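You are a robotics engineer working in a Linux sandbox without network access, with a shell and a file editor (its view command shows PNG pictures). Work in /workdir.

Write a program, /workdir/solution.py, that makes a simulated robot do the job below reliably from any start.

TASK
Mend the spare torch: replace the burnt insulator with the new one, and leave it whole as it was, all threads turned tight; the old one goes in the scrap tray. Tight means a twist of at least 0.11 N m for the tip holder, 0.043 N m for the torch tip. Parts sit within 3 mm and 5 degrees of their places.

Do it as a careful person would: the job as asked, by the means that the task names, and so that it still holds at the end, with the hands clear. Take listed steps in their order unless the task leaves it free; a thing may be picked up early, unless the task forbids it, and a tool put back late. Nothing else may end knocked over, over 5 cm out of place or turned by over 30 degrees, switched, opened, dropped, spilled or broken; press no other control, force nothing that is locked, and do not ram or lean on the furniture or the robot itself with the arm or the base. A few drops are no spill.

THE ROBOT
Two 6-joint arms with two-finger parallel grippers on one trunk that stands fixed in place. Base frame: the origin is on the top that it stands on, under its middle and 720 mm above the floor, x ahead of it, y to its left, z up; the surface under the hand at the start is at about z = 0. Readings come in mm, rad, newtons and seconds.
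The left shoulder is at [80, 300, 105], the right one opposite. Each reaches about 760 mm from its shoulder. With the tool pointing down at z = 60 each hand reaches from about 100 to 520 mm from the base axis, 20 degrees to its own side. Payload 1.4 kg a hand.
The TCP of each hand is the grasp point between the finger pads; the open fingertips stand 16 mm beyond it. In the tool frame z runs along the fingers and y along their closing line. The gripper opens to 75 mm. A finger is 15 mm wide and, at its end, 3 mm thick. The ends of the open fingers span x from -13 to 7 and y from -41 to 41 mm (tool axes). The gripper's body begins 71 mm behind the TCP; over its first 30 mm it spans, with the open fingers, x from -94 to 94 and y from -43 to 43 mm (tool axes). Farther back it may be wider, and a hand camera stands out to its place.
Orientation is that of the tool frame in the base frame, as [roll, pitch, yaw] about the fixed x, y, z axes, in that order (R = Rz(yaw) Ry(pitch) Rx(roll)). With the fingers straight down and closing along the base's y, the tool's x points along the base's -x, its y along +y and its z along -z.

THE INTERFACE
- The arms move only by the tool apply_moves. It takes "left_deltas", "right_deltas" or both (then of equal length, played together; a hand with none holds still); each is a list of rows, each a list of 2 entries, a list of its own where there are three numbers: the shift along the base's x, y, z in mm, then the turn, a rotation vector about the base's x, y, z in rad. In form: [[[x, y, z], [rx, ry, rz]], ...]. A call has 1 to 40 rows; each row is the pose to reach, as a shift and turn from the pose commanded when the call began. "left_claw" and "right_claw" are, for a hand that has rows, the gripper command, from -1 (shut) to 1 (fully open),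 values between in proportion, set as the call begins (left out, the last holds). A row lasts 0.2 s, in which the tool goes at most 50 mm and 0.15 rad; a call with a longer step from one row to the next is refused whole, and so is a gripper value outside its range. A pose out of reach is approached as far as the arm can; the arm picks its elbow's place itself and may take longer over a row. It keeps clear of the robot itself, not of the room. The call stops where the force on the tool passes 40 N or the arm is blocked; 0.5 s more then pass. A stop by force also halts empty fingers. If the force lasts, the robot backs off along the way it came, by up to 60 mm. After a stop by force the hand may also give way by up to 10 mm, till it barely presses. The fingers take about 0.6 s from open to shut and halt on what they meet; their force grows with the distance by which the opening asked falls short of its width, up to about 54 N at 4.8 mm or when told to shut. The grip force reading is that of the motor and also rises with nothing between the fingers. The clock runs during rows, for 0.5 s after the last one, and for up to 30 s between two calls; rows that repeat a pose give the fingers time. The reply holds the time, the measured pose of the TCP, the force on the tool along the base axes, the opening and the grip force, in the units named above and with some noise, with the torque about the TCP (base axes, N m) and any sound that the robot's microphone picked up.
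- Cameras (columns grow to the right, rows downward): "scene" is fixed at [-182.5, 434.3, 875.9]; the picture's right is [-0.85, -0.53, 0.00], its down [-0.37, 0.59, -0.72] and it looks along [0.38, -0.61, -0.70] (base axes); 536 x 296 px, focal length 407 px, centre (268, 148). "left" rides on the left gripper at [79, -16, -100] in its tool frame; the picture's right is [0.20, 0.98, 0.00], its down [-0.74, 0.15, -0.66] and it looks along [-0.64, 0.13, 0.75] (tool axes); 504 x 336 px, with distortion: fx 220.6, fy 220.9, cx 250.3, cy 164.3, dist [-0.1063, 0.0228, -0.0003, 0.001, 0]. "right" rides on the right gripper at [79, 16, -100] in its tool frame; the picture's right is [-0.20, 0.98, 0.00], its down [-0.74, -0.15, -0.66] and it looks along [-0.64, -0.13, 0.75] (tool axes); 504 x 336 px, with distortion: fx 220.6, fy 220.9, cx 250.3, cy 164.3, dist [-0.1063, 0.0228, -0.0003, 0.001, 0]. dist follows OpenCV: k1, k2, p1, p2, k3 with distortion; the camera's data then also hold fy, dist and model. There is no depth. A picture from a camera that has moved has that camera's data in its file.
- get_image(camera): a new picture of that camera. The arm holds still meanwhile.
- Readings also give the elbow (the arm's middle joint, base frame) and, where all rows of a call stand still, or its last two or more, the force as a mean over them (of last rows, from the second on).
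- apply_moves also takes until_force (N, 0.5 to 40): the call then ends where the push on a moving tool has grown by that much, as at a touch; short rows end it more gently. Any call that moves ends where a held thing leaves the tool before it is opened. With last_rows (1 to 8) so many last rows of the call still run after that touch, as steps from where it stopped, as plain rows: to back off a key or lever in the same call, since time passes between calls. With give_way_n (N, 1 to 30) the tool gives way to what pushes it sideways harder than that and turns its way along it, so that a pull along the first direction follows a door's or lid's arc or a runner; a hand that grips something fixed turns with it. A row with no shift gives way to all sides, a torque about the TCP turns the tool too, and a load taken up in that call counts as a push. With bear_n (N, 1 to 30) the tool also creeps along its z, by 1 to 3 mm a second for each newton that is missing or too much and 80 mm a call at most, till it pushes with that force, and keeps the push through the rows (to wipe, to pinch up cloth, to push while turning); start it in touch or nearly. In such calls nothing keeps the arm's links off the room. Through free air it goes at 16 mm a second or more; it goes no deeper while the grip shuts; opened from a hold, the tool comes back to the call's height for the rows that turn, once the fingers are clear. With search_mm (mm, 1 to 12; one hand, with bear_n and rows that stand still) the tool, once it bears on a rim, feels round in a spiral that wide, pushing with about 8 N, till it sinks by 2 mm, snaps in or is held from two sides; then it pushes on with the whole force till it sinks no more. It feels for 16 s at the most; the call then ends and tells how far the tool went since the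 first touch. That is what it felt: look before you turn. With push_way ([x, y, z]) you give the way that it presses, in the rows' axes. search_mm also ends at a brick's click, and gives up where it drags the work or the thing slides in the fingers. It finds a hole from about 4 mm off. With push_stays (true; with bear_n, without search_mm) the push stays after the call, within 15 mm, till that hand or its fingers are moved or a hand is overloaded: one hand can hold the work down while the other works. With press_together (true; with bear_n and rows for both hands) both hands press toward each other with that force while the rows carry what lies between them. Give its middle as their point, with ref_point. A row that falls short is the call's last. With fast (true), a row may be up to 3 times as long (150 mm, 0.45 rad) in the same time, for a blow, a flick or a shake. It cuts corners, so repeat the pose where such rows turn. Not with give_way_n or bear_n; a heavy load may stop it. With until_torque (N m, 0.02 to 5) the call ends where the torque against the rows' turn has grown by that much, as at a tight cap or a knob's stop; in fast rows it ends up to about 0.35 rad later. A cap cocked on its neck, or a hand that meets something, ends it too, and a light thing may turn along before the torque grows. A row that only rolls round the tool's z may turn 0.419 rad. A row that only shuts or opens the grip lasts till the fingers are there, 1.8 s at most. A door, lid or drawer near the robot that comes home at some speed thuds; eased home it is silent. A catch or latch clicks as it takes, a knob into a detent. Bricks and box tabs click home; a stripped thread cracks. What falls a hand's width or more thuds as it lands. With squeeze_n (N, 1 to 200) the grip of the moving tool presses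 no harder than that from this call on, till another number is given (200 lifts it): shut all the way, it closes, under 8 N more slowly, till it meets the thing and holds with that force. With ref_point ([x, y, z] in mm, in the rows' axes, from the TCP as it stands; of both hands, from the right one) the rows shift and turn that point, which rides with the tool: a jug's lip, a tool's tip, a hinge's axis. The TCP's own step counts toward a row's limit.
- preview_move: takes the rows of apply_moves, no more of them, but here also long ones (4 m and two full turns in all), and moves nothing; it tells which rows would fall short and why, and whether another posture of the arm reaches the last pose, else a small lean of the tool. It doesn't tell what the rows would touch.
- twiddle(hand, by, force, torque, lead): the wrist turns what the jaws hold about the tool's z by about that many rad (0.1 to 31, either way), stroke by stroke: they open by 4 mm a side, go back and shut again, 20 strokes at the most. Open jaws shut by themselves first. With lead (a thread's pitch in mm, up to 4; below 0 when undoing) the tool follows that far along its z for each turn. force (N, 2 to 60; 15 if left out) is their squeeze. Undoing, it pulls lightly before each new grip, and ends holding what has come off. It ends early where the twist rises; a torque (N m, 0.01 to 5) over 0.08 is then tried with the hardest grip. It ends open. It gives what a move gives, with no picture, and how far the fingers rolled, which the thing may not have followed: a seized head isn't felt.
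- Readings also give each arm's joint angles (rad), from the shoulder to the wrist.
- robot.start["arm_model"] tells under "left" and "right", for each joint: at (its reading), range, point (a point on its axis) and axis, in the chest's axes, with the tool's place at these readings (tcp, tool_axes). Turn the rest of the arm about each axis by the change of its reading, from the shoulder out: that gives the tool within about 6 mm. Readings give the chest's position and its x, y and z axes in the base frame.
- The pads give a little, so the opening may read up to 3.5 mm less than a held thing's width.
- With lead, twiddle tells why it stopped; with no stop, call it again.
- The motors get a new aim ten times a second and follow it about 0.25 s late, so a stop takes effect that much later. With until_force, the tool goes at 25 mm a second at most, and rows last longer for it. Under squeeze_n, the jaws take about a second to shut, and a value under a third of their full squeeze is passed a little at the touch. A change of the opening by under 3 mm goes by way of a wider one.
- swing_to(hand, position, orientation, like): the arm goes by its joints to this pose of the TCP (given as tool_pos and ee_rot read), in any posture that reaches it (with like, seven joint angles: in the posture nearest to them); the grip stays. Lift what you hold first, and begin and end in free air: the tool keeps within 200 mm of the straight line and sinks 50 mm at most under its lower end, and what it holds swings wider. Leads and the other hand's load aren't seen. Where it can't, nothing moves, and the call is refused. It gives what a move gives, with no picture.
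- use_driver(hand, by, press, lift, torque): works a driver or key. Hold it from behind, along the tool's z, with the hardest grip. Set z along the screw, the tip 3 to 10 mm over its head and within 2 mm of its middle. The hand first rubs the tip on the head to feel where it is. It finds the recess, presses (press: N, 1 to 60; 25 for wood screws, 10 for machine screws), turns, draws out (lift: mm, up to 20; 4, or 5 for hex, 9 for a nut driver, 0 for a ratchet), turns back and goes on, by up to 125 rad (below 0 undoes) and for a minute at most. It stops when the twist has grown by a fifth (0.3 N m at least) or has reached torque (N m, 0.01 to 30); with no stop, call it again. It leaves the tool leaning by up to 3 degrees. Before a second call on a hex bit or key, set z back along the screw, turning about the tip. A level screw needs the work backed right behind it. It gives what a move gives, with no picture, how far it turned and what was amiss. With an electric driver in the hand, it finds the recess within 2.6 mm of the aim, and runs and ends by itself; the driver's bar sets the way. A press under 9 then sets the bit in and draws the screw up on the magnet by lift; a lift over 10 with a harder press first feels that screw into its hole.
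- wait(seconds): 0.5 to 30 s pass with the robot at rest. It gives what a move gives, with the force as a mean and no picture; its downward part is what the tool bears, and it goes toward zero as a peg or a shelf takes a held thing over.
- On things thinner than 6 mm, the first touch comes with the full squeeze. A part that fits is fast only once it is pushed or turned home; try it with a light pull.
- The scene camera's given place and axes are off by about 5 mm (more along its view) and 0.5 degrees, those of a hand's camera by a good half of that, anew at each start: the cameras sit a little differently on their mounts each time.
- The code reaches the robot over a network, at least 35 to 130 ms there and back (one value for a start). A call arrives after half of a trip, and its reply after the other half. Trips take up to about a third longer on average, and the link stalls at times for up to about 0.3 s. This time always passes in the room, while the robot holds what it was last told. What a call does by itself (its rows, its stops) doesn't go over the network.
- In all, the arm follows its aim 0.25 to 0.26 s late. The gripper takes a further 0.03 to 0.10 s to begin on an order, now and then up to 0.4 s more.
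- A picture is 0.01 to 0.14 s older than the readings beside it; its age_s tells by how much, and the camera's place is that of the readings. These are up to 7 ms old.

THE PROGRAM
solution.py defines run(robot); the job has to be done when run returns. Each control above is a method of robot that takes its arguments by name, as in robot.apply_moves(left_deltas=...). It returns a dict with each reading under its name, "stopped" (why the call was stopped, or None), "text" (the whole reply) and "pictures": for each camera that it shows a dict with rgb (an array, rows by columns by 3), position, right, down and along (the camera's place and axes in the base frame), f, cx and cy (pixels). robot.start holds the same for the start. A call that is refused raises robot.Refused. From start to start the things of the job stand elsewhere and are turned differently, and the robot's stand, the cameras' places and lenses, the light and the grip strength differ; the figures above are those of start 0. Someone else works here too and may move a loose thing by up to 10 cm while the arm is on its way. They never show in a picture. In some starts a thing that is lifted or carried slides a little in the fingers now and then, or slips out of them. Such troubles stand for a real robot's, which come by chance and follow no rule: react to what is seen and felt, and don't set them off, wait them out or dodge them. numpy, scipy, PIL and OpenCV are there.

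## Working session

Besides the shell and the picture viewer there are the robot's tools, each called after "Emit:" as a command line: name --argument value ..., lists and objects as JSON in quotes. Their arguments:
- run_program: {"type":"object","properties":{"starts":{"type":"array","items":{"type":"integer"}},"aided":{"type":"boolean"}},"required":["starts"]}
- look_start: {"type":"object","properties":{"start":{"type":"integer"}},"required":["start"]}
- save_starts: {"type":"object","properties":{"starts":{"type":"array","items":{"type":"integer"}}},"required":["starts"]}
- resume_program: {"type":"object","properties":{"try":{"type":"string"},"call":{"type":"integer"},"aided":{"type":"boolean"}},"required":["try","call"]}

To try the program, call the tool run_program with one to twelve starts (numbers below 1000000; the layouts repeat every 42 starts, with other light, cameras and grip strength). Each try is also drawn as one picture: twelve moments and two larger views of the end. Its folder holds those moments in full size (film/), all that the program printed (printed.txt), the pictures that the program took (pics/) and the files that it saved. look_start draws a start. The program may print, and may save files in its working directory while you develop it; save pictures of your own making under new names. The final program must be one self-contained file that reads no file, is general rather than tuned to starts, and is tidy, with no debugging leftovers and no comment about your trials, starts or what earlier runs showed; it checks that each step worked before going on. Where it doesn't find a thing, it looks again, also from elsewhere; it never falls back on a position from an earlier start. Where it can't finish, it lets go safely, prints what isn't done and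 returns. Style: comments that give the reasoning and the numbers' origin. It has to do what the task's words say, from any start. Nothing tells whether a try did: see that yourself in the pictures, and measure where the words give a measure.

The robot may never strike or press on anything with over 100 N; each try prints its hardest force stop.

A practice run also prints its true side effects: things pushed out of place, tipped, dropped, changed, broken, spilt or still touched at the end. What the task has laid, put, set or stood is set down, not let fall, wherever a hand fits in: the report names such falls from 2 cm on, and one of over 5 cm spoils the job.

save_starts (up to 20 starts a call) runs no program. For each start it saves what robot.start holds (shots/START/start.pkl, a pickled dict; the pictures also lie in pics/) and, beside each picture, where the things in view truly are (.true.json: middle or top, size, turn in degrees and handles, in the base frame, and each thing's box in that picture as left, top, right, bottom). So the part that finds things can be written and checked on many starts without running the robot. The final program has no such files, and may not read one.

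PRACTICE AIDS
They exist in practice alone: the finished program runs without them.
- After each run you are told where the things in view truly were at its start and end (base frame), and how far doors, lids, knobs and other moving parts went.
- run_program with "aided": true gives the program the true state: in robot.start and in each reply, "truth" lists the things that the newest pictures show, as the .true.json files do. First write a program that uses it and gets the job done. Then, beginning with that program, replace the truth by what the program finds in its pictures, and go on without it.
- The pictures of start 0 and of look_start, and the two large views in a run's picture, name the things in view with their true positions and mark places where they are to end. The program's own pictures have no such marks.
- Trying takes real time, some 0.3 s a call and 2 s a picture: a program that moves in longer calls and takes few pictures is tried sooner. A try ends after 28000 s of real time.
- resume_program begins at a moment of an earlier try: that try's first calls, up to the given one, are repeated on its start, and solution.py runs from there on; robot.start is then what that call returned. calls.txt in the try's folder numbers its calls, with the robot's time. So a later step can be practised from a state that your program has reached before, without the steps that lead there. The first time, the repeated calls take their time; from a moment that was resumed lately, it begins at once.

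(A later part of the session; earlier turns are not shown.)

```bash
cd /workdir && cat src/d_hand.py src/e_bench.py
```

```text
# --------------------------------------------------------------------------------------- moving

NEARBY = 300.0      # from within this distance the camera tells more than the arm's readings do


class Chain:
    """Kinematics of one arm, as its motors read it."""

    SCALE = np.array([1, 1, 1, 200, 200, 200.0])        # a turn counts like a 200 mm lever

    def __init__(self, start, side):
        model, chest = start['arm_model'][side], np.array(start['chest position'])
        self.used = [i for i, axis in enumerate(model['axis']) if np.any(axis)]
        self.at = np.array(model['at'])[self.used]
        self.low, self.high = np.array(model['range'])[self.used].T
        self.points = np.array(model['point'])[self.used] + chest
        self.axes = np.array(model['axis'])[self.used]
        self.axes /= norm(self.axes, axis=1)[:, None]
        self.tool = pose(model['tcp'] + chest,
                         Rotation.from_matrix(np.transpose(model['tool_axes'])).as_matrix())

    def linkage(self, joints):
        """The tool's pose and its Jacobian."""
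        link, points, axes = np.eye(4), [], []
        for rotation, point, axis in zip(turn(self.axes * (joints - self.at)[:, None]),
                                         self.points, self.axes):
            points.append(carry(link, point))
            axes.append(link[:3, :3] @ axis)
            link = link @ pose(point - rotation @ point, rotation)
        tool = link @ self.tool
        return tool, np.c_[np.cross(axes, tool[:3, 3] - points), axes].T

    def forward(self, joints):
        return self.linkage(joints)[0]

    def inverse(self, target, joints):
        """Joint angles for a pose, found from these on; None if there are none."""
        for _ in range(25):
            tool, slopes = self.linkage(joints)
            error, slopes = gap(tool, target) * self.SCALE, slopes * self.SCALE[:, None]
            if np.abs(error).max() < 0.01:
                return joints
            step = np.linalg.solve(slopes.T @ slopes + np.eye(6), slopes.T @ error)
            joints = joints + step * min(1, 0.5 / np.abs(step).max())
        return None


class Hand:
    """One arm with its gripper and camera.  Its poses are true ones, as far as they are known."""

    # Expected errors of the readings: six joint offsets, then shift and turn of the arm's foot.
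    # The foot's are wide, since the torch's first sighting defines the frame that is worked in.
    ERROR_SPREAD = np.array([.02, .015, .015, .04, .04, .06, 20, 20, 4, .012, .012, .06])
    PLAY = np.array([0.8, 0.8, 0.6, 0.004, 0.004, 0.004])       # what the gears' backlash adds
    STIFFNESS = np.array([80, 80, 80, 10, 10, 10.0])            # N m/rad; 0.7 N/mm at the tool

    def __init__(self, robot, side):
        self.robot, self.side, self.chain = robot, side, Chain(robot.start, side)
        self.shoulder = self.chain.points[0] * [1, 1, 0]
        self.inward = -np.sign(self.shoulder[1])
        self.read(robot.start)
        self.command = self.joints.copy()
        self.friction = np.ones(6)      # as a multiple of the usual
        self.errors, self.remainder, self.sightings = np.zeros(12), np.zeros(6), {}
        self.nearest_sighting = np.inf
        picture = robot.start['pictures'][side]
        axes = Rotation.from_matrix(np.c_[picture['right'], picture['down'], picture['along']])
        self.mount = inv(self.chain.forward(self.joints)) @ pose(picture['position'],
                                                                 axes.as_matrix())
        self.part = None
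        self.hold = self.first_hold = None      # the part's pose in the tool: now, and as gripped
        self.ajar = FULLY_OPEN                  # the opening last asked for
        self.awake = False

    def read(self, reply):
        def value(name):
            return np.array(reply[f'{self.side}_{name}'], float)

        # The tool's pose is given more finely than the joint angles, so they are refined from it.
        tool = pose(value('tool_pos'), Rotation.from_euler('xyz', value('ee_rot')).as_matrix())
        rough = value('joint angles')[self.chain.used]
        fine = self.chain.inverse(tool, rough)
        self.joints = rough if fine is None else fine
        self.opening, self.reply = float(value('opening')), reply

    # Where the hand truly is.

    def foot(self):
        rotation = turn(self.errors[9:])
        return pose(self.errors[6:9] + self.shoulder - rotation @ self.shoulder, rotation)

    def pose_at(self, joints):
        return nudged(self.foot() @ self.chain.forward(joints + self.errors[:6]), self.remainder)

    @property
    def pose(self):
        return self.pose_at(self.joints)

    def sighted(self, true_pose, distance):
        """Learn from a pose that the camera measured: fit the arm's errors to all such poses.

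        From farther than 230 mm, the camera's own error outgrows the arm's play.
        """
        spread = self.PLAY * max(distance / 230, 1) ** 2
        self.sightings[tuple(np.round(self.joints / 0.25))] = self.joints, true_pose, spread
        self.nearest_sighting = min(self.nearest_sighting, distance)
        self.remainder = np.zeros(6)
        for _ in range(2):
            rows, misses = [np.diag(1 / self.ERROR_SPREAD)], [-self.errors / self.ERROR_SPREAD]
            foot = self.foot()
            for joints, seen, spread in self.sightings.values():
                tool, slopes = self.chain.linkage(joints + self.errors[:6])
                tool = foot @ tool
                by_foot = np.eye(6)
                by_foot[:3, 3:] = np.cross(np.eye(3), tool[:3, 3] - self.shoulder).T
                rows.append(np.c_[np.kron(np.eye(2), foot[:3, :3]) @ slopes, by_foot]
                            / spread[:, None])
                misses.append(gap(tool, seen) / spread)
            self.errors = self.errors + np.linalg.lstsq(np.vstack(rows), np.concatenate(misses),
                                                        rcond=None)[0]
        if distance < NEARBY:
            self.remainder = gap(self.pose, true_pose)

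    def look(self):
        picture = self.robot.get_image(camera=self.side)['pictures'][self.side]
        return View(picture, self.pose, self.mount, self.opening)

    # What it can reach.

    def bearing(self, point):
        return np.arctan2(point[1] - self.shoulder[1], point[0] - self.shoulder[0])

    def joints_for(self, target, margin=0.03):
        """Joint angles that put the tool at a pose, or None if that is out of reach."""
        target = inv(self.foot()) @ nudged(target, -self.remainder)
        bearing, outward = self.bearing(target[:3, 3]), target[:2, 3] - self.shoulder[:2]
        nearest = np.clip(-self.shoulder[:2] @ outward / (outward @ outward), 0, 1)
        if norm(self.shoulder[:2] + nearest * outward) < 75:    # the forearm would meet the trunk
            return None
        guess = np.array([self.inward * bearing, 0.4, 1.3, 1.2, np.pi / 2,     # the arms are mirrored
                          self.inward * wrapped(bearing - yaw_of(target))])
        joints = self.chain.inverse(target, guess)
        if joints is None:
            return None
        joints = joints - self.errors[:6]
        inside = (joints > self.chain.low + margin) & (joints < self.chain.high - margin)
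        return joints if inside.all() else None

    def joints_near(self, target):
        """As joints_for, but the fingers may lean outward, which lets the arm reach higher."""
        outward = turn(self.bearing(target[:3, 3]) * UP)[:, 0]
        for lean in np.arange(0, 0.9, 0.04):
            joints = self.joints_for(nudged(target, np.r_[0, 0, 0, lean * np.cross(outward, UP)]))
            if joints is not None:
                return joints
        raise Trouble(f'the {self.side} hand cannot reach {target[:3, 3].round()}')

    def line(self, start, end, stride=8.0):
        """Joint angles along a straight line, leaving out its start."""
        step = gap(start, end)
        count = int(max(norm(step[:3]) / stride, norm(step[3:]) / 0.08)) + 1
        return [self.joints_near(nudged(start, step * (i + 1) / count)) for i in range(count)]

    # Moves.

    def rows(self, commands):
        start = self.chain.forward(self.command)
        steps = [gap(start, self.chain.forward(joints)) for joints in commands]
        return {f'{self.side}_deltas': [[step[:3].tolist(), step[3:].tolist()] for step in steps]}

    def send(self, commands, **options):
        """Command these joint angles in turn.  Returns why the robot stopped early, or None."""
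        fine, last = [], self.command
        for joints in commands:
            step = gap(self.chain.forward(last), self.chain.forward(joints))
            count = int(max(norm(step[:3]) / 40, norm(step[3:]) / 0.13)) + 1    # a row's limits
            fine += [last + (joints - last) * (i + 1) / count for i in range(count)]
            last = joints
        for first in range(0, len(fine), 40):
            batch = fine[first:first + 40]
            try:
                self.read(self.robot.apply_moves(**self.rows(batch), **options))
            except self.robot.Refused as refusal:
                raise Trouble(f'a move was refused ({refusal})') from refusal
            short = 'out of reach' if 'out of reach' in self.reply['text'] else None
            if short or self.reply['stopped']:
                note('  STOPPED', extra(self.reply))  #DEV
                self.command = self.joints.copy()       # the robot has taken up where it stands
                return short or self.reply['stopped']
            self.command = batch[-1]
        return None

    def lag(self, joints):
        """How far friction keeps each joint behind its command; the shoulder's grows with its load."""
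        shoulder = max(0.014 + 0.015 * joints[1], 0.007)
        return self.friction * [0.0052, shoulder, 0.0155, 0.0117, 0.0095, 0.008]

    def follow(self, path, free=True, **options):
        """Take the joints along a path, commanding each one ahead by what its friction holds back.

        The wrist needs three rows of rest to arrive.  After a free move, where nothing but friction
        holds the joints back, the place they got to tells a little about it and about their sag.
        """
        commands, way, anchor = [], np.zeros(6), self.joints
        for joints in path:
            moved = np.abs(joints - anchor) > 0.0015
            way, anchor = np.where(moved, np.sign(joints - anchor), way), np.where(moved, joints,
                                                                                   anchor)
            commands.append(np.clip(joints + way * self.lag(joints), self.chain.low + 0.005,
                                    self.chain.high - 0.005))
        stopped = self.send(commands + commands[-1:] * 3, **options)
        if stopped and not ('until_torque' in options and 'torque' in stopped):
            raise Trouble(f'the {self.side} hand was stopped ({stopped})')
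        if free and not self.touches():
            short = np.clip(path[-1] - self.joints, -0.01, 0.01) * np.abs(way)
            self.command = self.command - 0.15 * short
            self.friction += 0.03 * way * short / self.lag(self.joints)
        return stopped

    def go(self, target, within=1.5, tries=3):
        """Go straight to a pose through free air, correcting until the readings say it is there."""
        for _ in range(tries):
            error = gap(self.pose, target)
            if norm(error[:3]) < within and norm(error[3:]) < 0.01 * within + 0.004:
                break
            self.follow(self.line(self.pose, target))
            print('      go', error.round(1)[:3], '->', (gap(self.pose, target) * [1, 1, 1, 57, 57, 57]).round(1), 'touch' * self.touches())  #DEV
            if self.touches():
                break

    def press(self, force):
        """Bear down so much harder.

        Each joint is commanded ahead by its own share of the load.  Just aiming deeper would tilt
        the wrist, and with it the part.
        """
        ahead = -force * self.chain.linkage(self.joints)[1][2] / 1000 / self.STIFFNESS
        self.send([self.command + ahead * min(i / 6, 1) for i in range(1, 10)])

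    def relax(self):
        """Command the pose that the arm has, so that it presses on nothing."""
        self.send([self.joints.copy()])

    def touches(self):
        """Whether the hand rests on something; in free air it reads 2 N at most."""
        return self.reply[f'{self.side}_contact_force'][2] > 3.5

    def grips(self, part):
        """Whether the fingers stand as wide as a part; the pads give by up to 3.5 mm."""
        return -4 < self.opening - part.width < 2

    def open_to(self, opening):
        self.ajar = opening
        self.send([self.command] * 2, **{f'{self.side}_claw': 2 * opening / FULLY_OPEN - 1})

    def shut(self, squeeze):
        self.send([self.command] * 5, squeeze_n=squeeze, **{f'{self.side}_claw': -1})


# ------------------------------------------------------------------------------------ the bench

class Bench:
    """What is known of the things on the bench and of the room between them."""

    CELL, CORNER, CELLS = 3.0, np.array([-120.0, -600.0]), (240, 380)
    LEVELS = (8, 16, 24, 32, 42, 54, 68, 84, 100, 120, 140, 165, 190, 215)

    def __init__(self, parts, shoulders):
        self.parts, self.shoulders, self.torch, self.tray = parts, shoulders, None, None
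        self.cells = self.CORNER + self.CELL * np.moveaxis(np.indices(self.CELLS), 0, 2)
        # Until seen, all is taken to be tall.  But nothing tall stands within 170 mm of a shoulder,
        # where the cameras do not see, and the leaflet leans back by 1 in 2.
        outward = np.min([self.distance(shoulder) for shoulder in shoulders], 0)
        self.heights = np.clip(30 + 2 * (outward - 170), 30, 400).astype(np.float32)

    def distance(self, point):
        return norm(self.cells - point[:2], axis=2)

    def seat(self, height):
        return pose(self.torch[:3, 3] + height * UP)

    def on_torch(self, place):
        return place is not None and norm(place[:2, 3] - self.torch[:2, 3]) < 5

    def bodies(self, but=None):
        """Corners of the stem and of the parts that stand or lie about."""
        return [carry(self.torch, STEM)] + [carry(part.place, part.corners) for part in self.parts
                                            if part.place is not None and part is not but]

    def floor(self, point):
        """Height of what a part would rest on at a point."""
        for place, corners, height in ((self.torch, CLAMP, CLAMP[-1, 2]),
                                       (self.torch, PLATE, PLATE[-1, 2]),
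                                       (self.tray, TRAY[0][0], TRAY_FLOOR)):
            if place is not None and (np.abs(carry(inv(place), point)) < corners[-1])[:2].all():
                return height
        return 0.0

    def carve(self, view):
        """A ray that ends on bare bench shows that all it passes over is lower than the ray."""
        bare = cv2.morphologyEx((view.bench & view.valid).astype(np.uint8), cv2.MORPH_OPEN,
                                np.ones((3, 3), np.uint8))
        lens = np.array([[view.focus, 0, view.MIDDLE[0]], [0, view.focus, view.MIDDLE[1]], [0, 0, 1]])
        to_camera = inv(view.camera)[:3]
        depth = self.cells @ to_camera[2, :2] + to_camera[2, 3]
        for level in self.LEVELS:
            plane = np.c_[to_camera[:, [1, 0]] * self.CELL, to_camera @ [*self.CORNER, level, 1]]
            passed = cv2.warpPerspective(bare, lens @ plane, self.CELLS[::-1],
                                         flags=cv2.WARP_INVERSE_MAP | cv2.INTER_NEAREST) > 0
            passed &= depth + level * to_camera[2, 2] > 20
            self.heights[passed] = np.minimum(self.heights[passed],
                                              level if level > self.LEVELS[0] else 0)

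    def footprint(self, corners):
        cells = np.rint((corners[:, :2] - self.CORNER) / self.CELL).astype(np.int32)
        return cv2.fillConvexPoly(np.zeros(self.CELLS, np.uint8),
                                  cv2.convexHull(cells[:, ::-1].copy()), 1) > 0

    def forget(self, corners):
        """A known thing stands, or stood, here: the carved relief need not show it."""
        outline = self.footprint(corners).astype(np.uint8)
        self.heights[cv2.dilate(outline, disc(12 / self.CELL)) > 0] = 0

    def was_bare(self, point):
        return self.heights.flat[self.distance(point).argmin()] < 20

    def block(self, point):
        """Something unknown stands here."""
        self.heights[self.distance(point) < 40] = 60

    def relief(self, hand, without=()):
        """Heights of all that is in a hand's way: the carved relief with the known things drawn in."""
        heights = self.heights.copy()
        for row, before in zip(heights[1:], heights):       # going ahead, the leaflet's slope again
            np.minimum(row, np.maximum(maximum_filter1d(before, 3) + 2 * self.CELL, 30), out=row)
        # The torch hides the bench close behind it from most places, but nothing tall is there.
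        # The same goes for the robot's trunk.
        near = (self.distance(self.torch[:3, 3]) < 85) | (self.distance(np.zeros(2)) < 80)
        heights[near] = np.minimum(heights[near], 28)
        robot = [lathe((radius + 6, top)) for radius, top in TRUNK]
        robot += [lathe(ARM_FOOT if shoulder is hand.shoulder else IDLE_ARM) + shoulder
                  for shoulder in self.shoulders]
        things = [carry(hand.foot(), corners) for corners in robot]
        # The plate is left out: a fingertip that lands on it is only 3 mm too high.
        things += [carry(self.torch, corners) for corners in (*BOLTS, CLAMP, COLLAR)]
        if 'stem' not in without:
            things += [carry(self.torch, lathe((radius, top))) for radius, top in
                       ((10.8, 62), (6.8, 91), (3.9, STEM_TOP))]
        things += [carry(part.place, part.corners) for part in self.parts
                   if part.place is not None and part not in without]
        if self.tray is not None:
            heights[self.footprint(carry(self.tray, TRAY[0][0]))] = 28
            heights[self.footprint(carry(self.tray, box(48, 38, 0, 0)))] = 0
        for corners in things:
            inside = self.footprint(corners)
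            heights[inside] = np.maximum(heights[inside], corners[:, 2].max())
        return heights


def disc(radius):
    size = 2 * int(round(radius)) + 1
    return cv2.getStructuringElement(cv2.MORPH_ELLIPSE, (size, size))


class Room:
    """Tells how far a cloud of points stays from a relief."""

    MARGINS = (3, 6, 9, 15)

    def __init__(self, relief):
        self.grown = [cv2.dilate(np.where(relief > 0, relief + margin, -np.inf).astype(np.float32),
                                 disc(margin / Bench.CELL)) for margin in self.MARGINS]

    def clearance(self, points):
        cells = np.rint((points[:, :2] - Bench.CORNER) / Bench.CELL).astype(int)
        rows, columns = np.clip(cells, 0, np.subtract(Bench.CELLS, 1)).T
        kept = 0
        for margin, heights in zip(self.MARGINS, self.grown):
            if (points[:, 2] < heights[rows, columns]).any():
                break
            kept = margin
        return kept
```

```bash
cd /workdir && sed -n 1,480p src/f_job.py
```

```text
# -------------------------------------------------------------------------------------- the job

Plan = namedtuple('Plan', 'score hand hold yaw')

ATTEMPTS = 7                # at each step
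YAW_STEP = 0.13
LEANS = np.arange(0, 0.61, 0.1)
SAG = 2.0                   # so much too low a part reads while the hand bears on it
SPARE_OPENING = 16.0        # the fingers pass a part 8 mm off on either side


def level(place, height=0.0):
    """A pose set upright at a height."""
    return pose([*place[:2, 3], height]) @ spin(np.arctan2(place[1, 0], place[0, 0]))


def lying(place):
    return place[2, 2] < 0.5


def laid(part, point, heading):
    """Pose of a part that lies with its middle over a point and its top toward a heading."""
    return (pose(point + part.radius * UP) @ spin(heading) @ pose(rotation=turn([0, np.pi / 2, 0]))
            @ pose(-part.height / 2 * UP))


def dip(lean):
    """How far the fingertip's lower corner is below the pinch."""
    return 6 * (np.cos(lean) + abs(np.sin(lean)))


def hold_at(point, lean):
    """A part's pose in the tool frame, when the fingers pinch a point of it and lean from its axis."""
    axes = pointing_down(0, lean)
    return inv(pose(point - axes @ PINCH_POINT, axes))


def lean_of(hold):
    return np.arctan2(-hold[0, 2], -hold[2, 2])


def holding(part, lean):
    """The hold on a standing part."""
    return hold_at((part.pinch + dip(lean) - dip(0)) * UP, lean)


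def holding_across(part, lean, way):
    """The hold on a lying part whose top points away from the camera (way 1) or to it (way -1)."""
    over = max(dip(lean) + 3.5 - part.radius, 0)
    return hold_at(np.array([-way * over, 0, part.pinch_lying]), lean + way * np.pi / 2)


def upending(part):
    """The hand leans as far as the bench lets it, to have most of a quarter turn left the other way."""
    return holding_across(part, -0.5, 1)


def upright_holds(part, leans=LEANS):
    """Holds on a standing part, each with its cost."""
    return [(12 * abs(lean), holding(part, lean)) for lean in leans]


def lying_holds(part):
    """The same for a lying one.  With all but the first it can only be laid somewhere else.

    Near the torch the hand may have to come askew, or rolled about the part: the pads square it up.
    """
    holds, middle = [(0, upending(part))], pose(part.pinch_lying * UP)
    for skew, roll, lean, way in product((0, 0.4, -0.4), (0, 0.3, -0.3),
                                         (0, 0.2, -0.2, 0.4, -0.4, 0.6), (1, -1)):
        aslant = middle @ pose(rotation=turn([skew, 0, 0])) @ spin(roll) @ inv(middle)
        holds.append((8 + 12 * (abs(lean) + abs(skew) + 2 * abs(roll)),
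                      holding_across(part, lean, way) @ inv(aslant)))
    return holds


def righted(part, hold):
    """The pose in the tool that an upended part has once it is let go.

    The camera would meet the bench before a short part is quite upright.  Set on its rim, such a
    part tips the rest of the way by itself: 0.3 rad or so, where 0.47 would topple the holder.
    """
    rim = pose([part.radius, 0, 0])
    for tilt in np.arange(0, 0.5, 0.02):
        upright = hold @ rim @ pose(rotation=turn([0, -tilt, 0])) @ inv(rim)
        if carry(inv(upright), HEEL)[2] > 14:
            break
    return upright


def tool_for(place, yaw, hold):
    """The tool pose that has a held part at a place, turned about its axis by a yaw."""
    return (place if lying(place) else pose(place[:3, 3])) @ spin(yaw) @ inv(hold)


def middle_of(part, place):
    return carry(place, part.height / 2 * UP)


def best_of(fits):
    return max([NO_FIT, *fits], key=lambda fit: fit.share)


class Job:
    # Bearing and roll of the hand for each picture of a sweep over the bench.  The rolled ones put
    # the camera far to the side, to see behind things.
    SWEEPS = (((-0.5, 0), (0.05, 0), (0.0, 1.0), (0.6, 0), (1.45, -0.9), (1.15, 0)),
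              ((0.85, 0), (0.5, 0.9), (0.3, 0), (1.0, -0.8), (1.45, 0)))

    def __init__(self, robot):
        self.hands = Hand(robot, 'right'), Hand(robot, 'left')
        self.hand = self.hands[0]       # the one at work; the other is stowed
        self.nozzle, self.holder, self.diffuser, self.burnt, self.new = parts = torch_parts()
        self.tip = torch_tip()
        self.bench = Bench(parts, [hand.shoulder for hand in self.hands])
        self.mishaps = []               # poses of the hand at which something went wrong

    # Looking.

    def hidden(self, view):
        """What of the hand and its load is in the camera's way."""
        hand = self.hand
        load = [carry(view.tool @ hand.hold, hand.part.corners)] if hand.part else []
        return view.fingers() + load

    def calibrate_camera(self):
        """The camera sits some mm off its given place: find where, from the fingertips in sight."""
        view, shape = self.hand.look(), gripper_shape(self.hand.opening)
        offsets = grid(1.5, 9, 9, 9) @ view.camera[:3, :3].T
        rough = view.search(shape, [view.tool], offsets, [])
        fit = view.fit(shape, rough, rough, [5, 5, 5, 0, 0, 0], [], (3, 2, 2, 1.5, 1.5, 1.5))
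        note('mount', (inv(fit.pose) @ view.camera)[:3, 3], fit.share, fit.count)  #DEV
        if fit.share > 0.7:
            self.hand.mount = inv(fit.pose) @ view.camera
        return fit.share > 0.7

    def find_plate(self, view, hidden):
        """Fit of the torch's base plate anywhere in a picture."""
        shape = TORCH_BASE + [(lathe((15, 50), (15, 138)), NO_EDGE)]
        best = NO_FIT
        for height in (0, 15, -15):     # 3 degrees of error in the camera's tilt make so much
            for middle in view.patches(view.colours[GREEN], height + 8, 3000, 25000):
                turns = [pose(middle + height * UP) @ spin(yaw)
                         for yaw in np.arange(0, np.pi, np.pi / 24)]
                rough = view.search(shape, turns, grid(3, 33, 33), hidden)
                fit = view.fit(shape, rough, rough, [8, 8, 8, .07, .07, .07], hidden,
                               (8, 6, 5, 4, 3, 2, 2, 1.5, 1.5))
                note('  plate?', middle, fit.pose[:3, 3], fit.share, fit.count)  #DEV
                # Fitted so freely, the plate must be in sight for the most part and, from nearby,
                # met all round.  The leaflet's pictures of it have fewer than 150 points.
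                distance = norm(view.camera[:3, 3] - fit.pose[:3, 3])
                if fit.count > max(150, 45000 / distance) and fit.share > max(
                        best.share + 0.05, 0.92 * (distance < NEARBY)):
                    best = fit
            if best.share > 0.9:
                break
        if best.count and self.bench.torch is not None and (
                best.pose[:3, 0] @ self.bench.torch[:3, 0] < 0):    # it looks alike both ways
            return best._replace(pose=best.pose @ spin(np.pi))
        return best

    def observe(self, carve=True):
        """Take a picture, and learn from it where the hand is and what room there is."""
        hand, bench = self.hand, self.bench
        view = hand.look()
        hidden, fit = self.hidden(view), NO_FIT
        if hand.sightings:
            hidden += bench.bodies()
            fit = view.fit(TORCH_BASE, bench.torch, pose(view.tool[:3, 3]),
                           [2, 2, 2, .012, .012, .012], hidden)
        if not hand.sightings or fit.count > 120 and fit.share < 0.85:
            fit = best_of([fit, self.find_plate(view, hidden)])
        # A right fit meets 95 % of the outline, or 70 % from afar, where the bolt heads blur.
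        view.anchored = fit.count > 120 and fit.share > (0.8 if fit.count > 250 else 0.65)
        if view.anchored:
            if bench.torch is None:
                bench.torch = level(fit.pose)
                for part in self.nozzle, self.holder, self.diffuser, self.burnt:
                    part.place = bench.seat(part.seat)
            before = view.tool  #DEV
            view.tool = bench.torch @ inv(fit.pose) @ view.tool
            hand.sighted(view.tool, norm(view.camera[:3, 3] - bench.torch[:3, 3]))
            note('  seen', gap(before, view.tool) * [1, 1, 1, 57, 57, 57], fit.share, fit.count, 'at', view.tool[:3, 3] - bench.torch[:3, 3])  #DEV
        else:  #DEV
            note('  seen no plate', fit.share, fit.count)  #DEV
        if carve:
            bench.carve(view)
        return view

    def spot_tray(self, view):
        hidden = self.hidden(view) + self.bench.bodies()
        for middle in view.patches(view.colours[YELLOW], 14, 2500, 40000):
            turns = [pose(middle) @ spin(yaw) for yaw in np.arange(0, np.pi, np.pi / 18)]
            rough = view.search(TRAY, turns, grid(4, 44, 44), hidden)
            fit = view.fit(TRAY, rough, rough, [6, 6, 2, 0, 0, .15], hidden, (6, 4, 3, 2.5, 2.5))
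            note('tray?', fit.pose[:3, 3] - self.bench.torch[:3, 3], fit.share, fit.count)  #DEV
            if fit.share > 0.5 and fit.count > 50:
                self.bench.tray = level(fit.pose)
                self.bench.forget(carry(self.bench.tray, TRAY[0][0]))
                return True
        return False

    def in_front(self, view, part, point):
        """All that may hide a part at a point."""
        bench, eye = self.bench, view.camera[:2, 3]
        things = bench.bodies(but=part) + [carry(bench.torch, piece) for piece in (CLAMP, COLLAR)]
        return self.hidden(view) + [
            corners for corners in things if corners[:, 2].max() > point[2] + 2
            and norm(corners.mean(0)[:2] - eye) < norm(point[:2] - eye)]

    def ground(self, view):
        """Mask of what a part may rest on: the bench, the torch's plate and the tray."""
        bench, ground = self.bench, view.bench
        for place, corners, colour in (bench.torch, PLATE, GREEN), (bench.tray, TRAY[0][0], YELLOW):
            if place is not None:
                ground = ground | view.colours[colour] & ~view.open_sight([carry(place, corners)])
        return ground

    def match(self, view, part, places, reach):
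        """Fit of a part that stands or lies within reach of one of these poses."""
        hidden = self.in_front(view, part, places[0][:3, 3])
        rough = view.search(part.shape, places, grid(1.5, reach, reach), hidden)
        fit = view.fit(part.shape, rough, pose(middle_of(part, rough)),
                       [3, 3, 0, 0, 0, 0.1 * lying(rough)], hidden, (3, 2, 1.5, 1.5))
        note('  match', part.name, 'lying' * int(lying(rough)), middle_of(part, fit.pose) - self.bench.torch[:3, 3], fit.share, fit.count)  #DEV
        return fit if fit.count >= 15 else fit._replace(share=0.0)

    def settle(self, part, fit, least):
        """Take a fit for a part's place, if so great a share of its outline was met."""
        if fit.share >= least:
            part.place = fit.pose
            self.bench.forget(carry(part.place, part.corners))
        return fit.share >= least

    def near_place(self, view, part, reach):
        """Fit of a part near the place that it is believed to have."""
        middle = pose(middle_of(part, part.place))
        turns = np.arange(-0.3, 0.35, 0.15) if lying(part.place) else [0]
        return self.match(view, part, [middle @ spin(angle) @ inv(middle) @ part.place
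                                       for angle in turns], reach)

    def strangers(self, view, part):
        """Mask of all in a picture that is neither ground nor a known thing."""
        bench = self.bench
        trunk = carry(self.hand.foot(), lathe((55, 0), *TRUNK[:2]))
        known = self.hidden(view) + bench.bodies(but=part) + [trunk]
        known += [carry(bench.torch, piece) for piece in (*BOLTS, COLLAR)]
        ground = self.ground(view) | view.colours[GREEN]
        return cv2.morphologyEx((view.open_sight(known) & ~ground).astype(np.uint8), cv2.MORPH_OPEN,
                                np.ones((3, 3), np.uint8))

    def spot(self, view, part, postures=('standing', 'lying')):
        """Fits of a part to each patch in a picture that could be it."""
        mask = view.colours[RED] if part is self.new else self.strangers(view, part)
        area, eye, found = 2 * part.radius * part.height, view.camera[:3, 3], []
        for middle in view.patches(mask, 0, 0.25 * area, 8 * area):
            fits = []
            for posture in postures:
                # The patch was measured on the bench: go back up the ray to the part's middle.
                height = part.radius if posture == 'lying' else part.height / 2
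                floor = self.bench.floor(middle + (eye - middle) * (height + 6) / eye[2])
                point = middle + (eye - middle) * (floor + height) / eye[2] - height * UP
                places = [laid(part, point, heading) for heading in np.arange(24) * np.pi / 12]
                fits.append(self.match(view, part, places if posture == 'lying' else [pose(point)],
                                       8 + part.height / 5))
            found.append(best_of(fits))
        return [fit for fit in found if fit.share > 0.4 and self.on_ground(view, part, fit.pose)]

    def on_ground(self, view, part, place):
        """Ground shows round a real part, but not round the leaflet's pictures of it."""
        points, normals, _ = view.outline(part.shape[:1], place)
        return view.sample(self.ground(view), view.project(points) + 4 * normals).mean() > 0.3

    def fit_on_torch(self, view, part, lowest, highest):
        """Fit of a part on the torch, with its foot between two heights."""
        hidden, middle = self.hidden(view), self.bench.seat((lowest + highest) / 2)
        rough = view.search(part.shape, [middle], grid(1, 0, 0, (highest - lowest) / 2), hidden)
        fit = view.fit(part.shape, rough, rough, [.4, .4, 3, 0, 0, 0], hidden, (3, 2, 1.5, 1.5))
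        note('  on torch', part.name, fit.pose[:3, 3] - self.bench.torch[:3, 3], fit.share, fit.count)  #DEV
        return fit

    def fit_near_seat(self, view, part):
        return self.fit_on_torch(view, part, part.seat - 2, part.seat + 10)

    def height_on_torch(self, view, part):
        return self.fit_near_seat(view, part).pose[2, 3]

    def lookout(self, bearing, roll=0.0):
        """Hold the hand high and close to its shoulder, its camera looking out over the bench.

        Angles count toward the other arm.  So near the shoulder the hand is clear of everything.
        """
        hand = self.hand
        bearing, roll = hand.inward * bearing, hand.inward * roll
        place = hand.shoulder + turn(bearing * UP) @ [150, 0, 190]
        hand.follow([hand.joints_near(pose(place, pointing_down(bearing + roll)))])

    def draw_in(self):
        """Bring the hand back to its shoulder, over whatever is in the way."""
        hand = self.hand
        bearing = np.clip(hand.bearing(hand.pose[:3, 3]), -1.2, 1.2)
        if hand.sightings:
            self.travel(pose(hand.shoulder + turn(bearing * UP) @ [150, 0, 160],
                             pointing_down(bearing)))
        self.lookout(hand.inward * bearing)

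    def stow(self):
        self.draw_in()
        self.lookout(-0.6)

    def sweep(self, lookouts):
        """Pictures of the bench.  They are placed last, when the arm's errors are best known."""
        hand, views = self.hand, []
        for bearing, roll in lookouts:
            self.lookout(bearing, roll)
            views.append((self.observe(carve=False), hand.joints))
        if not hand.sightings:
            return []
        for view, joints in views:
            if not view.anchored:
                view.tool = hand.pose_at(joints)
            self.bench.carve(view)
        self.bench.forget(carry(self.bench.torch, PLATE))
        return [view for view, _ in views[::-1]]

    def use(self, hand):
        """Change hands.  At its first use a hand learns its camera's place."""
        if hand is not self.hand:
            self.stow()
            self.hand = hand
        if not hand.awake:
            for bearing in (-0.6, -1.0, -0.2, 0.4):
                self.lookout(bearing)
                hand.awake = self.calibrate_camera()
                if hand.awake:
                    return
            raise Trouble(f'the {hand.side} camera does not show the fingertips')

    def look_round(self):
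        """Sweeps from ever more places, with both hands, for as long as they are asked for."""
        for hand, lookouts in product(sorted(self.hands, key=lambda hand: hand is not self.hand),
                                      self.SWEEPS):
            self.use(hand)
            self.draw_in()
            hand.open_to(FULLY_OPEN)
            yield self.sweep(lookouts)

    def inspect(self, part, point):
        """Look for a part from close above a point, where it shows how it stands or lies."""
        nearest = self.nearest_hand(pose(point))
        for hand, lean, height in product((nearest, *set(self.hands) - {nearest}),
                                          (0, 0.3, 0.6, -0.3), (70, 110, 150)):
            place, hold = pose(point * [1, 1, 0] + height * UP), holding(part, lean)
            yaws = self.yaws(hand, part, hold, place, Room(self.bench.relief(hand, [part])))
            if yaws:
                break
        else:
            return False
        self.get_ready(hand)
        hand.open_to(part.width + SPARE_OPENING)
        first = max(yaws)[1]
        for _, yaw in max(yaws), max(yaws, key=lambda choice: choice[0] + 8 * abs(choice[1] - first)):
            with suppress(Trouble):
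                self.travel(tool_for(place, yaw, hold))
            fit = best_of(fit for fit in self.spot(self.observe(), part) if fit.count > 45
                          and norm((middle_of(part, fit.pose) - point)[:2]) < 50)
            if self.settle(part, fit, 0.55):
                return True
        return False

    def seek_on_torch(self, part, least):
        """See whether a part is on the torch: at its seat, or caught on an edge above it."""
        self.get_ready(self.nearest_hand(self.bench.torch))
        self.hand.open_to(FULLY_OPEN)
        view = self.visit_torch()
        fits = [self.fit_on_torch(view, part, rim - 1, rim + 1) for rim in part.rims]
        fits = [fit for fit in fits if fit.share > 0.6] + [self.fit_near_seat(view, part)]
        if fits[0].share >= least:
            part.place = self.bench.seat(fits[0].pose[2, 3])

    def find(self, part):
        """Look for a lost part: from where the hand is, then from all round, then on the torch."""
        def likelihood(fit):    # most likely it is where the bench used to be bare
            return fit.share + 0.4 * self.bench.was_bare(middle_of(part, fit.pose))

        note('FIND', part.name)  #DEV
        bench = self.bench
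        ruled_out = [(shoulder, 112) for shoulder in bench.shoulders]       # the arms' foot plates
        for views in chain([[self.observe()]], self.look_round()):
            fits = [fit for view in views for fit in self.spot(view, part)]
            for fit in sorted(fits, key=likelihood, reverse=True)[:8]:
                point = middle_of(part, fit.pose)
                if likelihood(fit) > 0.85 and all(norm(point - at) > by for at, by in ruled_out):
                    ruled_out.append((point, 25))
                    if self.inspect(part, point):
                        return
        if not any(bench.on_torch(outer.place) for outer in bench.parts[:bench.parts.index(part)]):
            self.seek_on_torch(part, 0.5)
        if part.place is None:
            raise Trouble(f'the {part.name} was not found')

    def find_tray(self):
        if not any(self.spot_tray(view) for views in self.look_round() for view in views):
            raise Trouble('the scrap tray was not found')

    def survey(self):
        """Find the torch, the tray and the new insulator."""
        for self.hand in self.hands[::-1]:
            self.stow()
        for views in self.look_round():
            for view in views:
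                if self.bench.tray is None:
                    self.spot_tray(view)
                if self.new.place is None:
                    self.settle(self.new, best_of(self.spot(view, self.new, ['standing'])), 0.55)
            if self.bench.tray is not None and self.new.place is not None:
                return
        raise Trouble('the torch, the scrap tray or the new insulator was not found')

    def check_hold(self, view):
        """Make sure that the part is still in the fingers, and see how it sits in them."""
        hand, part = self.hand, self.hand.part
        if not hand.grips(part):
            raise Trouble(f'the {part.name} slipped out of the fingers')
        if hand.first_hold is None:
            return
        # Between the pads it can only slide along them and turn about their closing line.
        hidden, about = view.fingers(back_to=0), view.tool @ pose(PINCH_POINT)
        place = view.tool @ hand.first_hold
        fit = view.fit(part.shape, place, about, [1, 0, .7, 0, .015, 0], hidden)
        tilted = [about @ pose(rotation=turn([0, tilt, 0])) @ inv(about) @ place
                  for tilt in np.arange(-0.24, 0.25, 0.06)]
        rough = view.search(part.shape, tilted, grid(1, 6, 0, 12) @ view.tool[:3, :3].T, hidden)
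        slid = view.fit(part.shape, rough, about, [2, 0, 2, 0, .05, 0], hidden, (3, 2, 1.5, 1.5))
        note('  held', part.name, gap(hand.first_hold, inv(view.tool) @ fit.pose)[[0, 2, 4]] * [1, 1, 57], fit.share, fit.count, '| slid', gap(hand.first_hold, inv(view.tool) @ slid.pose)[[0, 2, 4]] * [1, 1, 57], slid.share, slid.count, 'opening', hand.opening)  #DEV
        if slid.share > max(fit.share + 0.25, 0.6):
            note('  SLID')  #DEV
            hand.hold = hand.first_hold = inv(view.tool) @ slid.pose
        elif fit.share > 0.5:
            hand.hold = inv(view.tool) @ fit.pose

    # Planning.

    def nearest_hand(self, place):
        """The right hand, unless the left one is clearly nearer."""
        right, left = (norm(place[:3, 3] - hand.shoulder) for hand in self.hands)
        return self.hands[int(left < right - 60)]

    def room(self, hand, part, place):
        """The room for handling a part at a place.  What it sits on there is not in the way."""
        bench, without = self.bench, [part]
        if bench.on_torch(place):
            without += ['stem'] + [other for other in bench.parts if bench.on_torch(other.place)]
        return Room(bench.relief(hand, without))

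    def rise(self, part, place):
        """How far a part must go straight up from a place to come clear."""
        if not self.bench.on_torch(place):
            return 30.0
        top = self.holder.seat + self.holder.height if part is self.nozzle else STEM_TOP
        return max(top + 4 - place[2, 3], 0)

    def yaws(self, hand, part, hold, place, room):
        """Yaws at which a hand can have a part at a place and rise from it, with their merit."""
        points, rise, found = gripper_points(part.width + SPARE_OPENING), self.rise(part, place), []
        bearing = hand.bearing(place[:3, 3])
        # A lying part leaves no choice: the fingers come from above.
        for yaw in ([np.pi * (lean_of(hold) < 0)] if lying(place)
                    else bearing + YAW_STEP * np.arange(-17, 18)):
            low = tool_for(place, yaw, hold)
            clearance = min(room.clearance(carry(raised(low, height), points))
                            for height in (0, rise / 2, rise))
            if clearance and all(hand.joints_for(raised(low, height), 0.05) is not None
                                 for height in (0, rise)):
                failures = sum(norm(step[:2]) < 30 and norm(step[3:]) < 0.4
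                               for step in (gap(low, mishap) for mishap in self.mishaps))
                found.append((clearance - 3 * abs(wrapped(yaw_of(low) - bearing)) - 8 * failures, yaw))
        return found

    def plan(self, part, hands, holds, goals=()):
```

```bash
cd /workdir && sed -n 481,830p src/f_job.py
```

```text
        """The best way to take a part so that it can also be put at the goals; None if there is none.

        Merit is mm of clearance, less something for a twisted or leaning wrist, for a change of
        hands and for a pose that has gone wrong before.
        """
        best = None
        for hand in hands:
            ends = [(place, self.room(hand, part, place)) for place in (part.place, *goals)]
            for cost, hold in holds:
                cost += 12 * (hand is not self.hands[0])
                if best and best.score >= max(Room.MARGINS) - cost:
                    continue
                choices = [self.yaws(hand, part, hold, *end) for end in ends]
                if all(choices):
                    score = min(max(choice)[0] for choice in choices) - cost
                    if not best or score > best.score:
                        best = Plan(score, hand, hold, max(choices[0])[1])
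        note('plan', part.name, best and (best.hand.side, round(best.score, 1), 'lean', round(lean_of(best.hold), 2), 'swing', round(wrapped(yaw_of(tool_for(part.place, best.yaw, best.hold)) - best.hand.bearing(part.place[:3, 3])), 2)).__repr__())  #DEV
        return best

    def stroke(self, part):
        """The least and the greatest yaw for turning a part on the torch.

        They are whole sixths of a turn apart, so that each new grip meets the hexagon's flats.
        """
        place = self.bench.seat(part.seat)
        free = [yaw for _, yaw in self.yaws(self.hand, part, holding(part, 0), place,
                                            self.room(self.hand, part, place))]
        run = max(np.split(free, np.flatnonzero(np.diff(free) > 1.5 * YAW_STEP) + 1), key=len)
        sixths = min((len(run) - 1) * YAW_STEP // (np.pi / 3), 4)
        if sixths < 1:
            raise Trouble(f'there is no room to turn the {part.name}')
        note('stroke', sixths * 60, run.mean() - self.hand.bearing(place[:3, 3]))  #DEV
        return run.mean() - sixths * np.pi / 6, run.mean() + sixths * np.pi / 6

    def bare_spots(self, part, hands):
        """Points on the bench in easy reach of these hands and well away from all else, best first."""
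        bench = self.bench
        relief = bench.relief(self.hand, without=[part])
        to_any, to_tall = (Bench.CELL * cv2.distanceTransform((relief <= height).astype(np.uint8),
                                                              cv2.DIST_L2, 5) for height in (0, 35))
        to_parts = np.min([bench.distance(corners.mean(0)) for corners in bench.bodies(but=part)], 0)
        spacing = 120 if part is self.nozzle else 75    # the hand's body passes over the others
        score = (np.minimum(to_any, 50) + np.minimum(to_tall, 105) + np.minimum(to_parts, spacing)
                 - 0.15 * bench.distance(bench.torch[:3, 3]))
        score[(to_any < 30) | (bench.cells[..., 0] < 60)] = -np.inf     # behind, the trunk is between
        for hand in hands:      # nearer, the camera meets the arm; farther, the hand cannot rise
            radius = bench.distance(hand.shoulder)
            score -= 2 * np.maximum(radius - 330, 0)
            score[(radius < 205) | (radius > 420)] = -np.inf
        while score.max() > -np.inf:
            point = np.r_[bench.cells[np.unravel_index(score.argmax(), score.shape)], 0]
            score[bench.distance(point) < 30] = -np.inf
            yield point

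    def park(self, takers=()):
        """Put the held part on the bench, so that these hands can take it again.

        Held across, it is stood upright if the hand can lean that far, else laid down ready for it.
        """
        hand, part = self.hand, self.hand.part
        lay = not -0.5 < lean_of(hand.hold) < 1.12
        if not lay and lean_of(hand.hold) > 0.9:
            hand.hold, hand.first_hold = righted(part, hand.hold), None
        needs = [(hand, hand.hold)] + ([(hand, upending(part))] if lay else
                                       [(taker, holding(part, 0)) for taker in takers])
        rooms = {user: Room(self.bench.relief(user, [part])) for user, _ in needs}
        best = -np.inf, None
        for point in islice(self.bare_spots(part, rooms), 25):
            for place in ([laid(part, point, heading) for heading in np.arange(12) * np.pi / 6]
                          if lay else [pose(point)]):
                merit = min(max(self.yaws(user, part, hold, place, rooms[user]), default=[-np.inf])[0]
                            for user, hold in needs)
                if merit > best[0] + 2:
                    best = merit, place
            if best[0] > 9:
                break
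        if best[1] is None:
            raise Trouble(f'there is no room to put the {part.name} down')
        note('park', part.name, best[1][:2, 3], best[0], lay)  #DEV
        self.set_down(best[1])

    # Handling.

    def crossing(self, ends, radius, berth):
        """Joint angles from one pose to another, drawn in to a radius from the shoulder between.

        The way keeps a berth ahead of the robot's trunk.
        """
        hand, halves = self.hand, []
        for end in ends:
            ahead = pose([max(berth - end[0, 3], 0), 0, 0]) @ end
            outward = (ahead[:3, 3] - hand.shoulder) * [1, 1, 0]
            halves.append([end, ahead, pose(-outward * max(1 - radius / norm(outward), 0)) @ ahead])
        corners = [hand.joints_near(corner) for corner in halves[0] + halves[1][::-1]]
        path = corners[:1]
        for first, last in zip(corners, corners[1:]):
            count = int(np.ceil(np.abs(last - first).max() / 0.06))
            path += [first + (last - first) * (i + 1) / count for i in range(count)]
        return path

    def route(self, target):
        """Joint angles up, across and down to a pose, as low and as directly as there is room for."""
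        hand = self.hand
        here, points = hand.pose, gripper_points(hand.opening)
        if hand.part:
            points = np.vstack([points, carry(hand.hold, hand.part.corners[::4])])
        # Keep over the tallest loose part everywhere, since someone may have moved it.
        room = Room(np.maximum(self.bench.relief(hand), self.nozzle.height))
        best = -np.inf, None, None
        heights = np.r_[0, np.arange(min(here[2, 3], target[2, 3]) + 10, 235, 15)]
        for berth, radius, height in product((0, 170), (np.inf, 400, 340, 280, 220, 160), heights):
            ends = [raised(end, max(height - end[2, 3], 0)) for end in (here, target)]
            try:
                across = self.crossing(ends, radius, berth)
            except Trouble:
                continue
            # After a mishap the hand may start nearer to something than it ever would go.
            clear = [room.clearance(carry(hand.pose_at(joints), points)) for joints in across]
            rest = np.trim_zeros(clear, 'f')
            score = min(rest) - 3 * (len(clear) - len(rest)) if rest and min(rest) else -np.inf
            if score > best[0]:
                best = score, ends, across
            if score >= 9:
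                break
        score, ends, across = best
        if score < -15:
            return None
        note('travel', target[:3, 3] - self.bench.torch[:3, 3], 'clear', score, 'at', ends[0][2, 3], ends[1][2, 3], len(across))  #DEV
        up = hand.line(here, ends[0], 20) + across[:1] * 2
        return up + across + across[-1:] * 2 + hand.line(ends[1], target, 20)

    def travel(self, *targets):
        """Go to the first of these poses that there is a way to."""
        path = next(filter(None, map(self.route, targets)), None)
        if not path:
            raise Trouble(f'the {self.hand.side} hand has no free way to {targets[0][:3, 3].round()}')
        self.hand.follow(path)

    def hover(self, part, low):
        """The pose over a grip at which the fingertips are above all that stands there."""
        floor = STEM_TOP if self.bench.on_torch(part.place) else 30
        return raised(low, max(carry(part.place, part.corners)[:, 2].max(), floor) + 28 - low[2, 3])

    def line_up(self, part, yaw, hold):
        """Bring the open fingers round a part, looking again until they are right."""
        hand = self.hand
        on_bench = not self.bench.on_torch(part.place)
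        for attempt, slack in enumerate((1, 1, 1, 1.5, 2)):
            if on_bench and hand.touches():     # resting fingertips do not slide
                hand.go(raised(tool_for(part.place, yaw, hold), 6), tries=1)
            hand.go(tool_for(part.place, yaw, hold))
            view = self.observe()
            if on_bench:
                fit = self.near_place(view, part, 6)
                if not self.settle(part, fit, 0.5) and fit.count > 60 and fit.share < 0.35:
                    part.place = None       # where it was is in plain sight, and it is not there
                    break
            error = gap(hand.pose, tool_for(part.place, yaw, hold))
            note('  off by', error * [1, 1, 1, 57, 57, 57])  #DEV
            # A fingertip on the plate holds the hand up and aside; it slides off as the fingers shut.
            held_up = np.clip(-error[2], 0, 5) if attempt and on_bench else 0
            if (norm(error[:2]) < 2 * slack + 0.6 * held_up and abs(error[2] + held_up) < 1.5 * slack
                    and norm(error[3:5]) < 0.02 * slack):
                return view
        raise Trouble(f'the fingers could not be set round the {part.name}')

    def reach_round(self, part, yaw, hold):
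        """Go over a part, make sure that it is still there, and lower the open fingers round it."""
        hand, planned = self.hand, part.place
        hand.open_to(part.width + SPARE_OPENING)
        self.travel(self.hover(part, tool_for(planned, yaw, hold)))
        view = self.observe()
        if not self.bench.on_torch(planned):
            if not self.settle(part, self.near_place(view, part, 15), 0.45):
                part.place = None
            if part.place is None or norm(gap(planned, part.place)[:2]) > 10:
                raise Trouble(f'the {part.name} is not where it was')
        low = tool_for(part.place, yaw, hold)
        hand.go(self.hover(part, low), within=3, tries=1)
        # Away from the torch the hand's height can be 7 mm off: there the fingertips feel for it.
        spare = carry(low, gripper_points(0))[:, 2].min() - carry(part.place, part.corners)[:, 2].min()
        if spare < 8 and norm(gap(self.bench.torch, low)[:2]) > 100:
            hand.go(raised(low, 10), tries=1)
            part.place = raised(part.place, min(self.touch_down(raised(low, -spare)), 9))
            note('  floor', planned[2, 3], '->', part.place[2, 3])  #DEV
        return self.line_up(part, yaw, hold)

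    def pinch(self, part, yaw):
        """Shut the fingers on a part.  Returns its pose in the tool frame."""
        hand = self.hand
        hand.shut(part.squeeze)
        hand.relax()
        note('  shut', hand.opening, hand.reply[hand.side + '_grasp_force'])  #DEV
        if not hand.grips(part):
            part.place = None
            raise Trouble(f'the fingers did not get hold of the {part.name}')
        # The pads centre the part between them.
        hold = inv(hand.pose) @ tool_for(part.place, yaw, np.eye(4))
        return pose(hold[:3, 3] * [1, 0, 1], pointing_down(0, lean_of(hold)).T)

    def lift(self, part, hold):
        """Raise a pinched part clear of where it stood."""
        hand = self.hand
        clear = part.place[2, 3] + self.rise(part, part.place) + 4
        hand.part, hand.hold, hand.first_hold, part.place = part, hold, hold, None
        hand.follow(hand.line(hand.pose, raised(hand.pose, clear - self.foot()[2]), 5))
        self.check_hold(self.observe())

    def foot(self):
        """Where the foot of the held part is."""
        return (self.hand.pose @ self.hand.hold)[:3, 3]

    def get_ready(self, hand):
        """Change to a hand, and have it learn from the torch where it truly is."""
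        self.use(hand)
        if not hand.sightings and not any(self.sweep(lookouts) for lookouts in self.SWEEPS):
            raise Trouble(f'the {hand.side} camera does not show the torch')

    def visit_torch(self):
        """Look at the torch from nearby, in two steps, from whichever side there is room on."""
        over = self.bench.seat(STEM_TOP + 40)[:3, 3]
        yaws = self.hand.bearing(over) + np.array([0, 0.4, -0.4, 0.8, -0.8, 1.2, -1.2])
        for short in 120, 40:
            self.travel(*(pose(over - turn(yaw * UP) @ [short, 0, 0], pointing_down(yaw))
                          for yaw in yaws))
            view = self.observe()
        return view

    def take(self, part, plan):
        note('TAKE', part.name)  #DEV
        self.get_ready(plan.hand)
        if self.hand.nearest_sighting > NEARBY and not self.bench.on_torch(part.place):
            with suppress(Trouble):     # it is worth a detour, but the hand can do without
                self.visit_torch()
        self.reach_round(part, plan.yaw, plan.hold)
        self.lift(part, self.pinch(part, plan.yaw))

    def shift(self, part, takers):
        """Move a part to a better spot on the bench.  Returns whether there was a way to."""
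        fallen = lying(part.place)
        plan = self.plan(part, self.hands, lying_holds(part) if fallen
                         else upright_holds(part, np.arange(-0.4, 0.75, 0.1)))
        if plan:
            self.take(part, plan)
            self.park(() if fallen else takers)
        return plan is not None

    def fetch(self, part, hands, goals=(), leans=LEANS):
        """Take a part, held so that it can be put at the goals.

        One that lies, or stands where no hold serves both ends, is first moved to a better spot.
        If it cannot be got at, its neighbours are.
        """
        def distance(other):
            return norm(other.place[:2, 3] - part.place[:2, 3])

        takers = [self.nearest_hand(self.bench.torch)]
        for _ in range(6):
            plan = not lying(part.place) and self.plan(part, hands, upright_holds(part, leans), goals)
            if plan:
                return self.take(part, plan)
            neighbours = [other for other in self.bench.parts if other not in (part, self.burnt)
                          and not self.bench.on_torch(other.place) and distance(other) < 140]
            if not (self.shift(part, [self.nearest_hand(goal) for goal in goals]) or any(
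                    self.shift(other, takers) for other in sorted(neighbours, key=distance))):
                break
        raise Trouble(f'neither hand has a way to move the {part.name}')

    def bring(self, place, yaw=None):
        """Carry the held part to just over a place.  Returns the hand's yaw and a picture there."""
        hand, part = self.hand, self.hand.part
        if yaw is None:
            yaws = self.yaws(hand, part, hand.hold, place, self.room(hand, part, place))
            if not yaws:
                raise Trouble(f'the {hand.side} hand has no way to put the {part.name} down')
            yaw = max(yaws)[1]
        self.travel(tool_for(raised(place, self.rise(part, place) + 8), yaw, hand.hold))
        view = self.observe()
        self.check_hold(view)
        return yaw, view

    def bear_down(self, target):
        """Aim 5 mm below a pose: a touch there is certain, and the arm presses 4 N.

        Returns how far over the pose the hand was held up.
        """
        hand = self.hand
        hand.follow(hand.line(hand.pose, raised(target, -5), 2.5), free=False)
        note('  lowered', gap(target, hand.pose)[:3], hand.reply[hand.side + '_contact_force'], hand.reply[hand.side + '_moment'])  #DEV
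        if hand.part and not hand.grips(hand.part):
            raise Trouble(f'the {hand.part.name} slipped out of the fingers')
        return gap(target, hand.pose)[2] + SAG

    def touch_down(self, target):
        """The same, but going deeper until something does hold the hand up."""
        for deeper in 0, 4, 8:
            over = self.bear_down(raised(target, -deeper))
            if over > -1.8:
                break
        return over - deeper

    def lower(self, place, yaw):
        """Lower the held part to a place.  Returns the height that its foot got to."""
        return place[2, 3] + self.bear_down(tool_for(place, yaw, self.hand.hold))

    def let_go(self, part):
        """Open the fingers and raise them over the part."""
        hand = self.hand
        hand.relax()
        hand.part = None
        hand.open_to(part.width + SPARE_OPENING)
        hand.go(self.hover(part, hand.pose), tries=1)

    def set_down(self, place, yaw=None):
        """Put the held part at a place; with a yaw, it has been brought there already."""
        hand, part = self.hand, self.hand.part
        note('SET DOWN', part.name)  #DEV
        if yaw is None:
            yaw, _ = self.bring(place)
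        if self.touch_down(tool_for(place, yaw, hand.hold)) > 9:
            self.bench.block(place[:3, 3])
            raise Trouble(f'something is in the way of setting the {part.name} down')
        part.place = pose(self.foot() + SAG * UP, place[:3, :3])    # here touch knows best
        upended = hand.first_hold is None
        self.let_go(part)
        if upended or not self.settle(part, self.near_place(self.observe(), part, 6), 0.5):
            if not self.inspect(part, middle_of(part, part.place)):
                part.place = None
                raise Trouble(f'the {part.name} is not where it was set down')

    def centre(self, height, yaw):
        """Hold the part over the torch's axis, looking again until it is within 1.5 mm of it."""
        hand, place = self.hand, self.bench.seat(height)
        for _ in range(4):
            hand.go(tool_for(place, yaw, hand.hold), within=1.2, tries=2)
            self.check_hold(self.observe())
            note('  off by', gap(hand.pose, tool_for(place, yaw, hand.hold)) * [1, 1, 1, 57, 57, 57])  #DEV
            if norm(self.foot()[:2] - place[:2, 3]) < 1.5:
                break

    def rock(self, place, yaw, tilt):
        """Roll the held part twice round its foot, like a settling coin, bearing on it lightly.

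        The parts fit to 0.3 mm, finer than the arm can aim.  Tilted, a part dips over the edge that
        it rests on, and that edge draws it to the middle.
        """
        hand, rows = self.hand, np.arange(1, 25)
        tilts = tilt * np.minimum(np.minimum(rows, 24 - rows) / 3, 1)
        upright = spin(yaw) @ inv(hand.hold)
```

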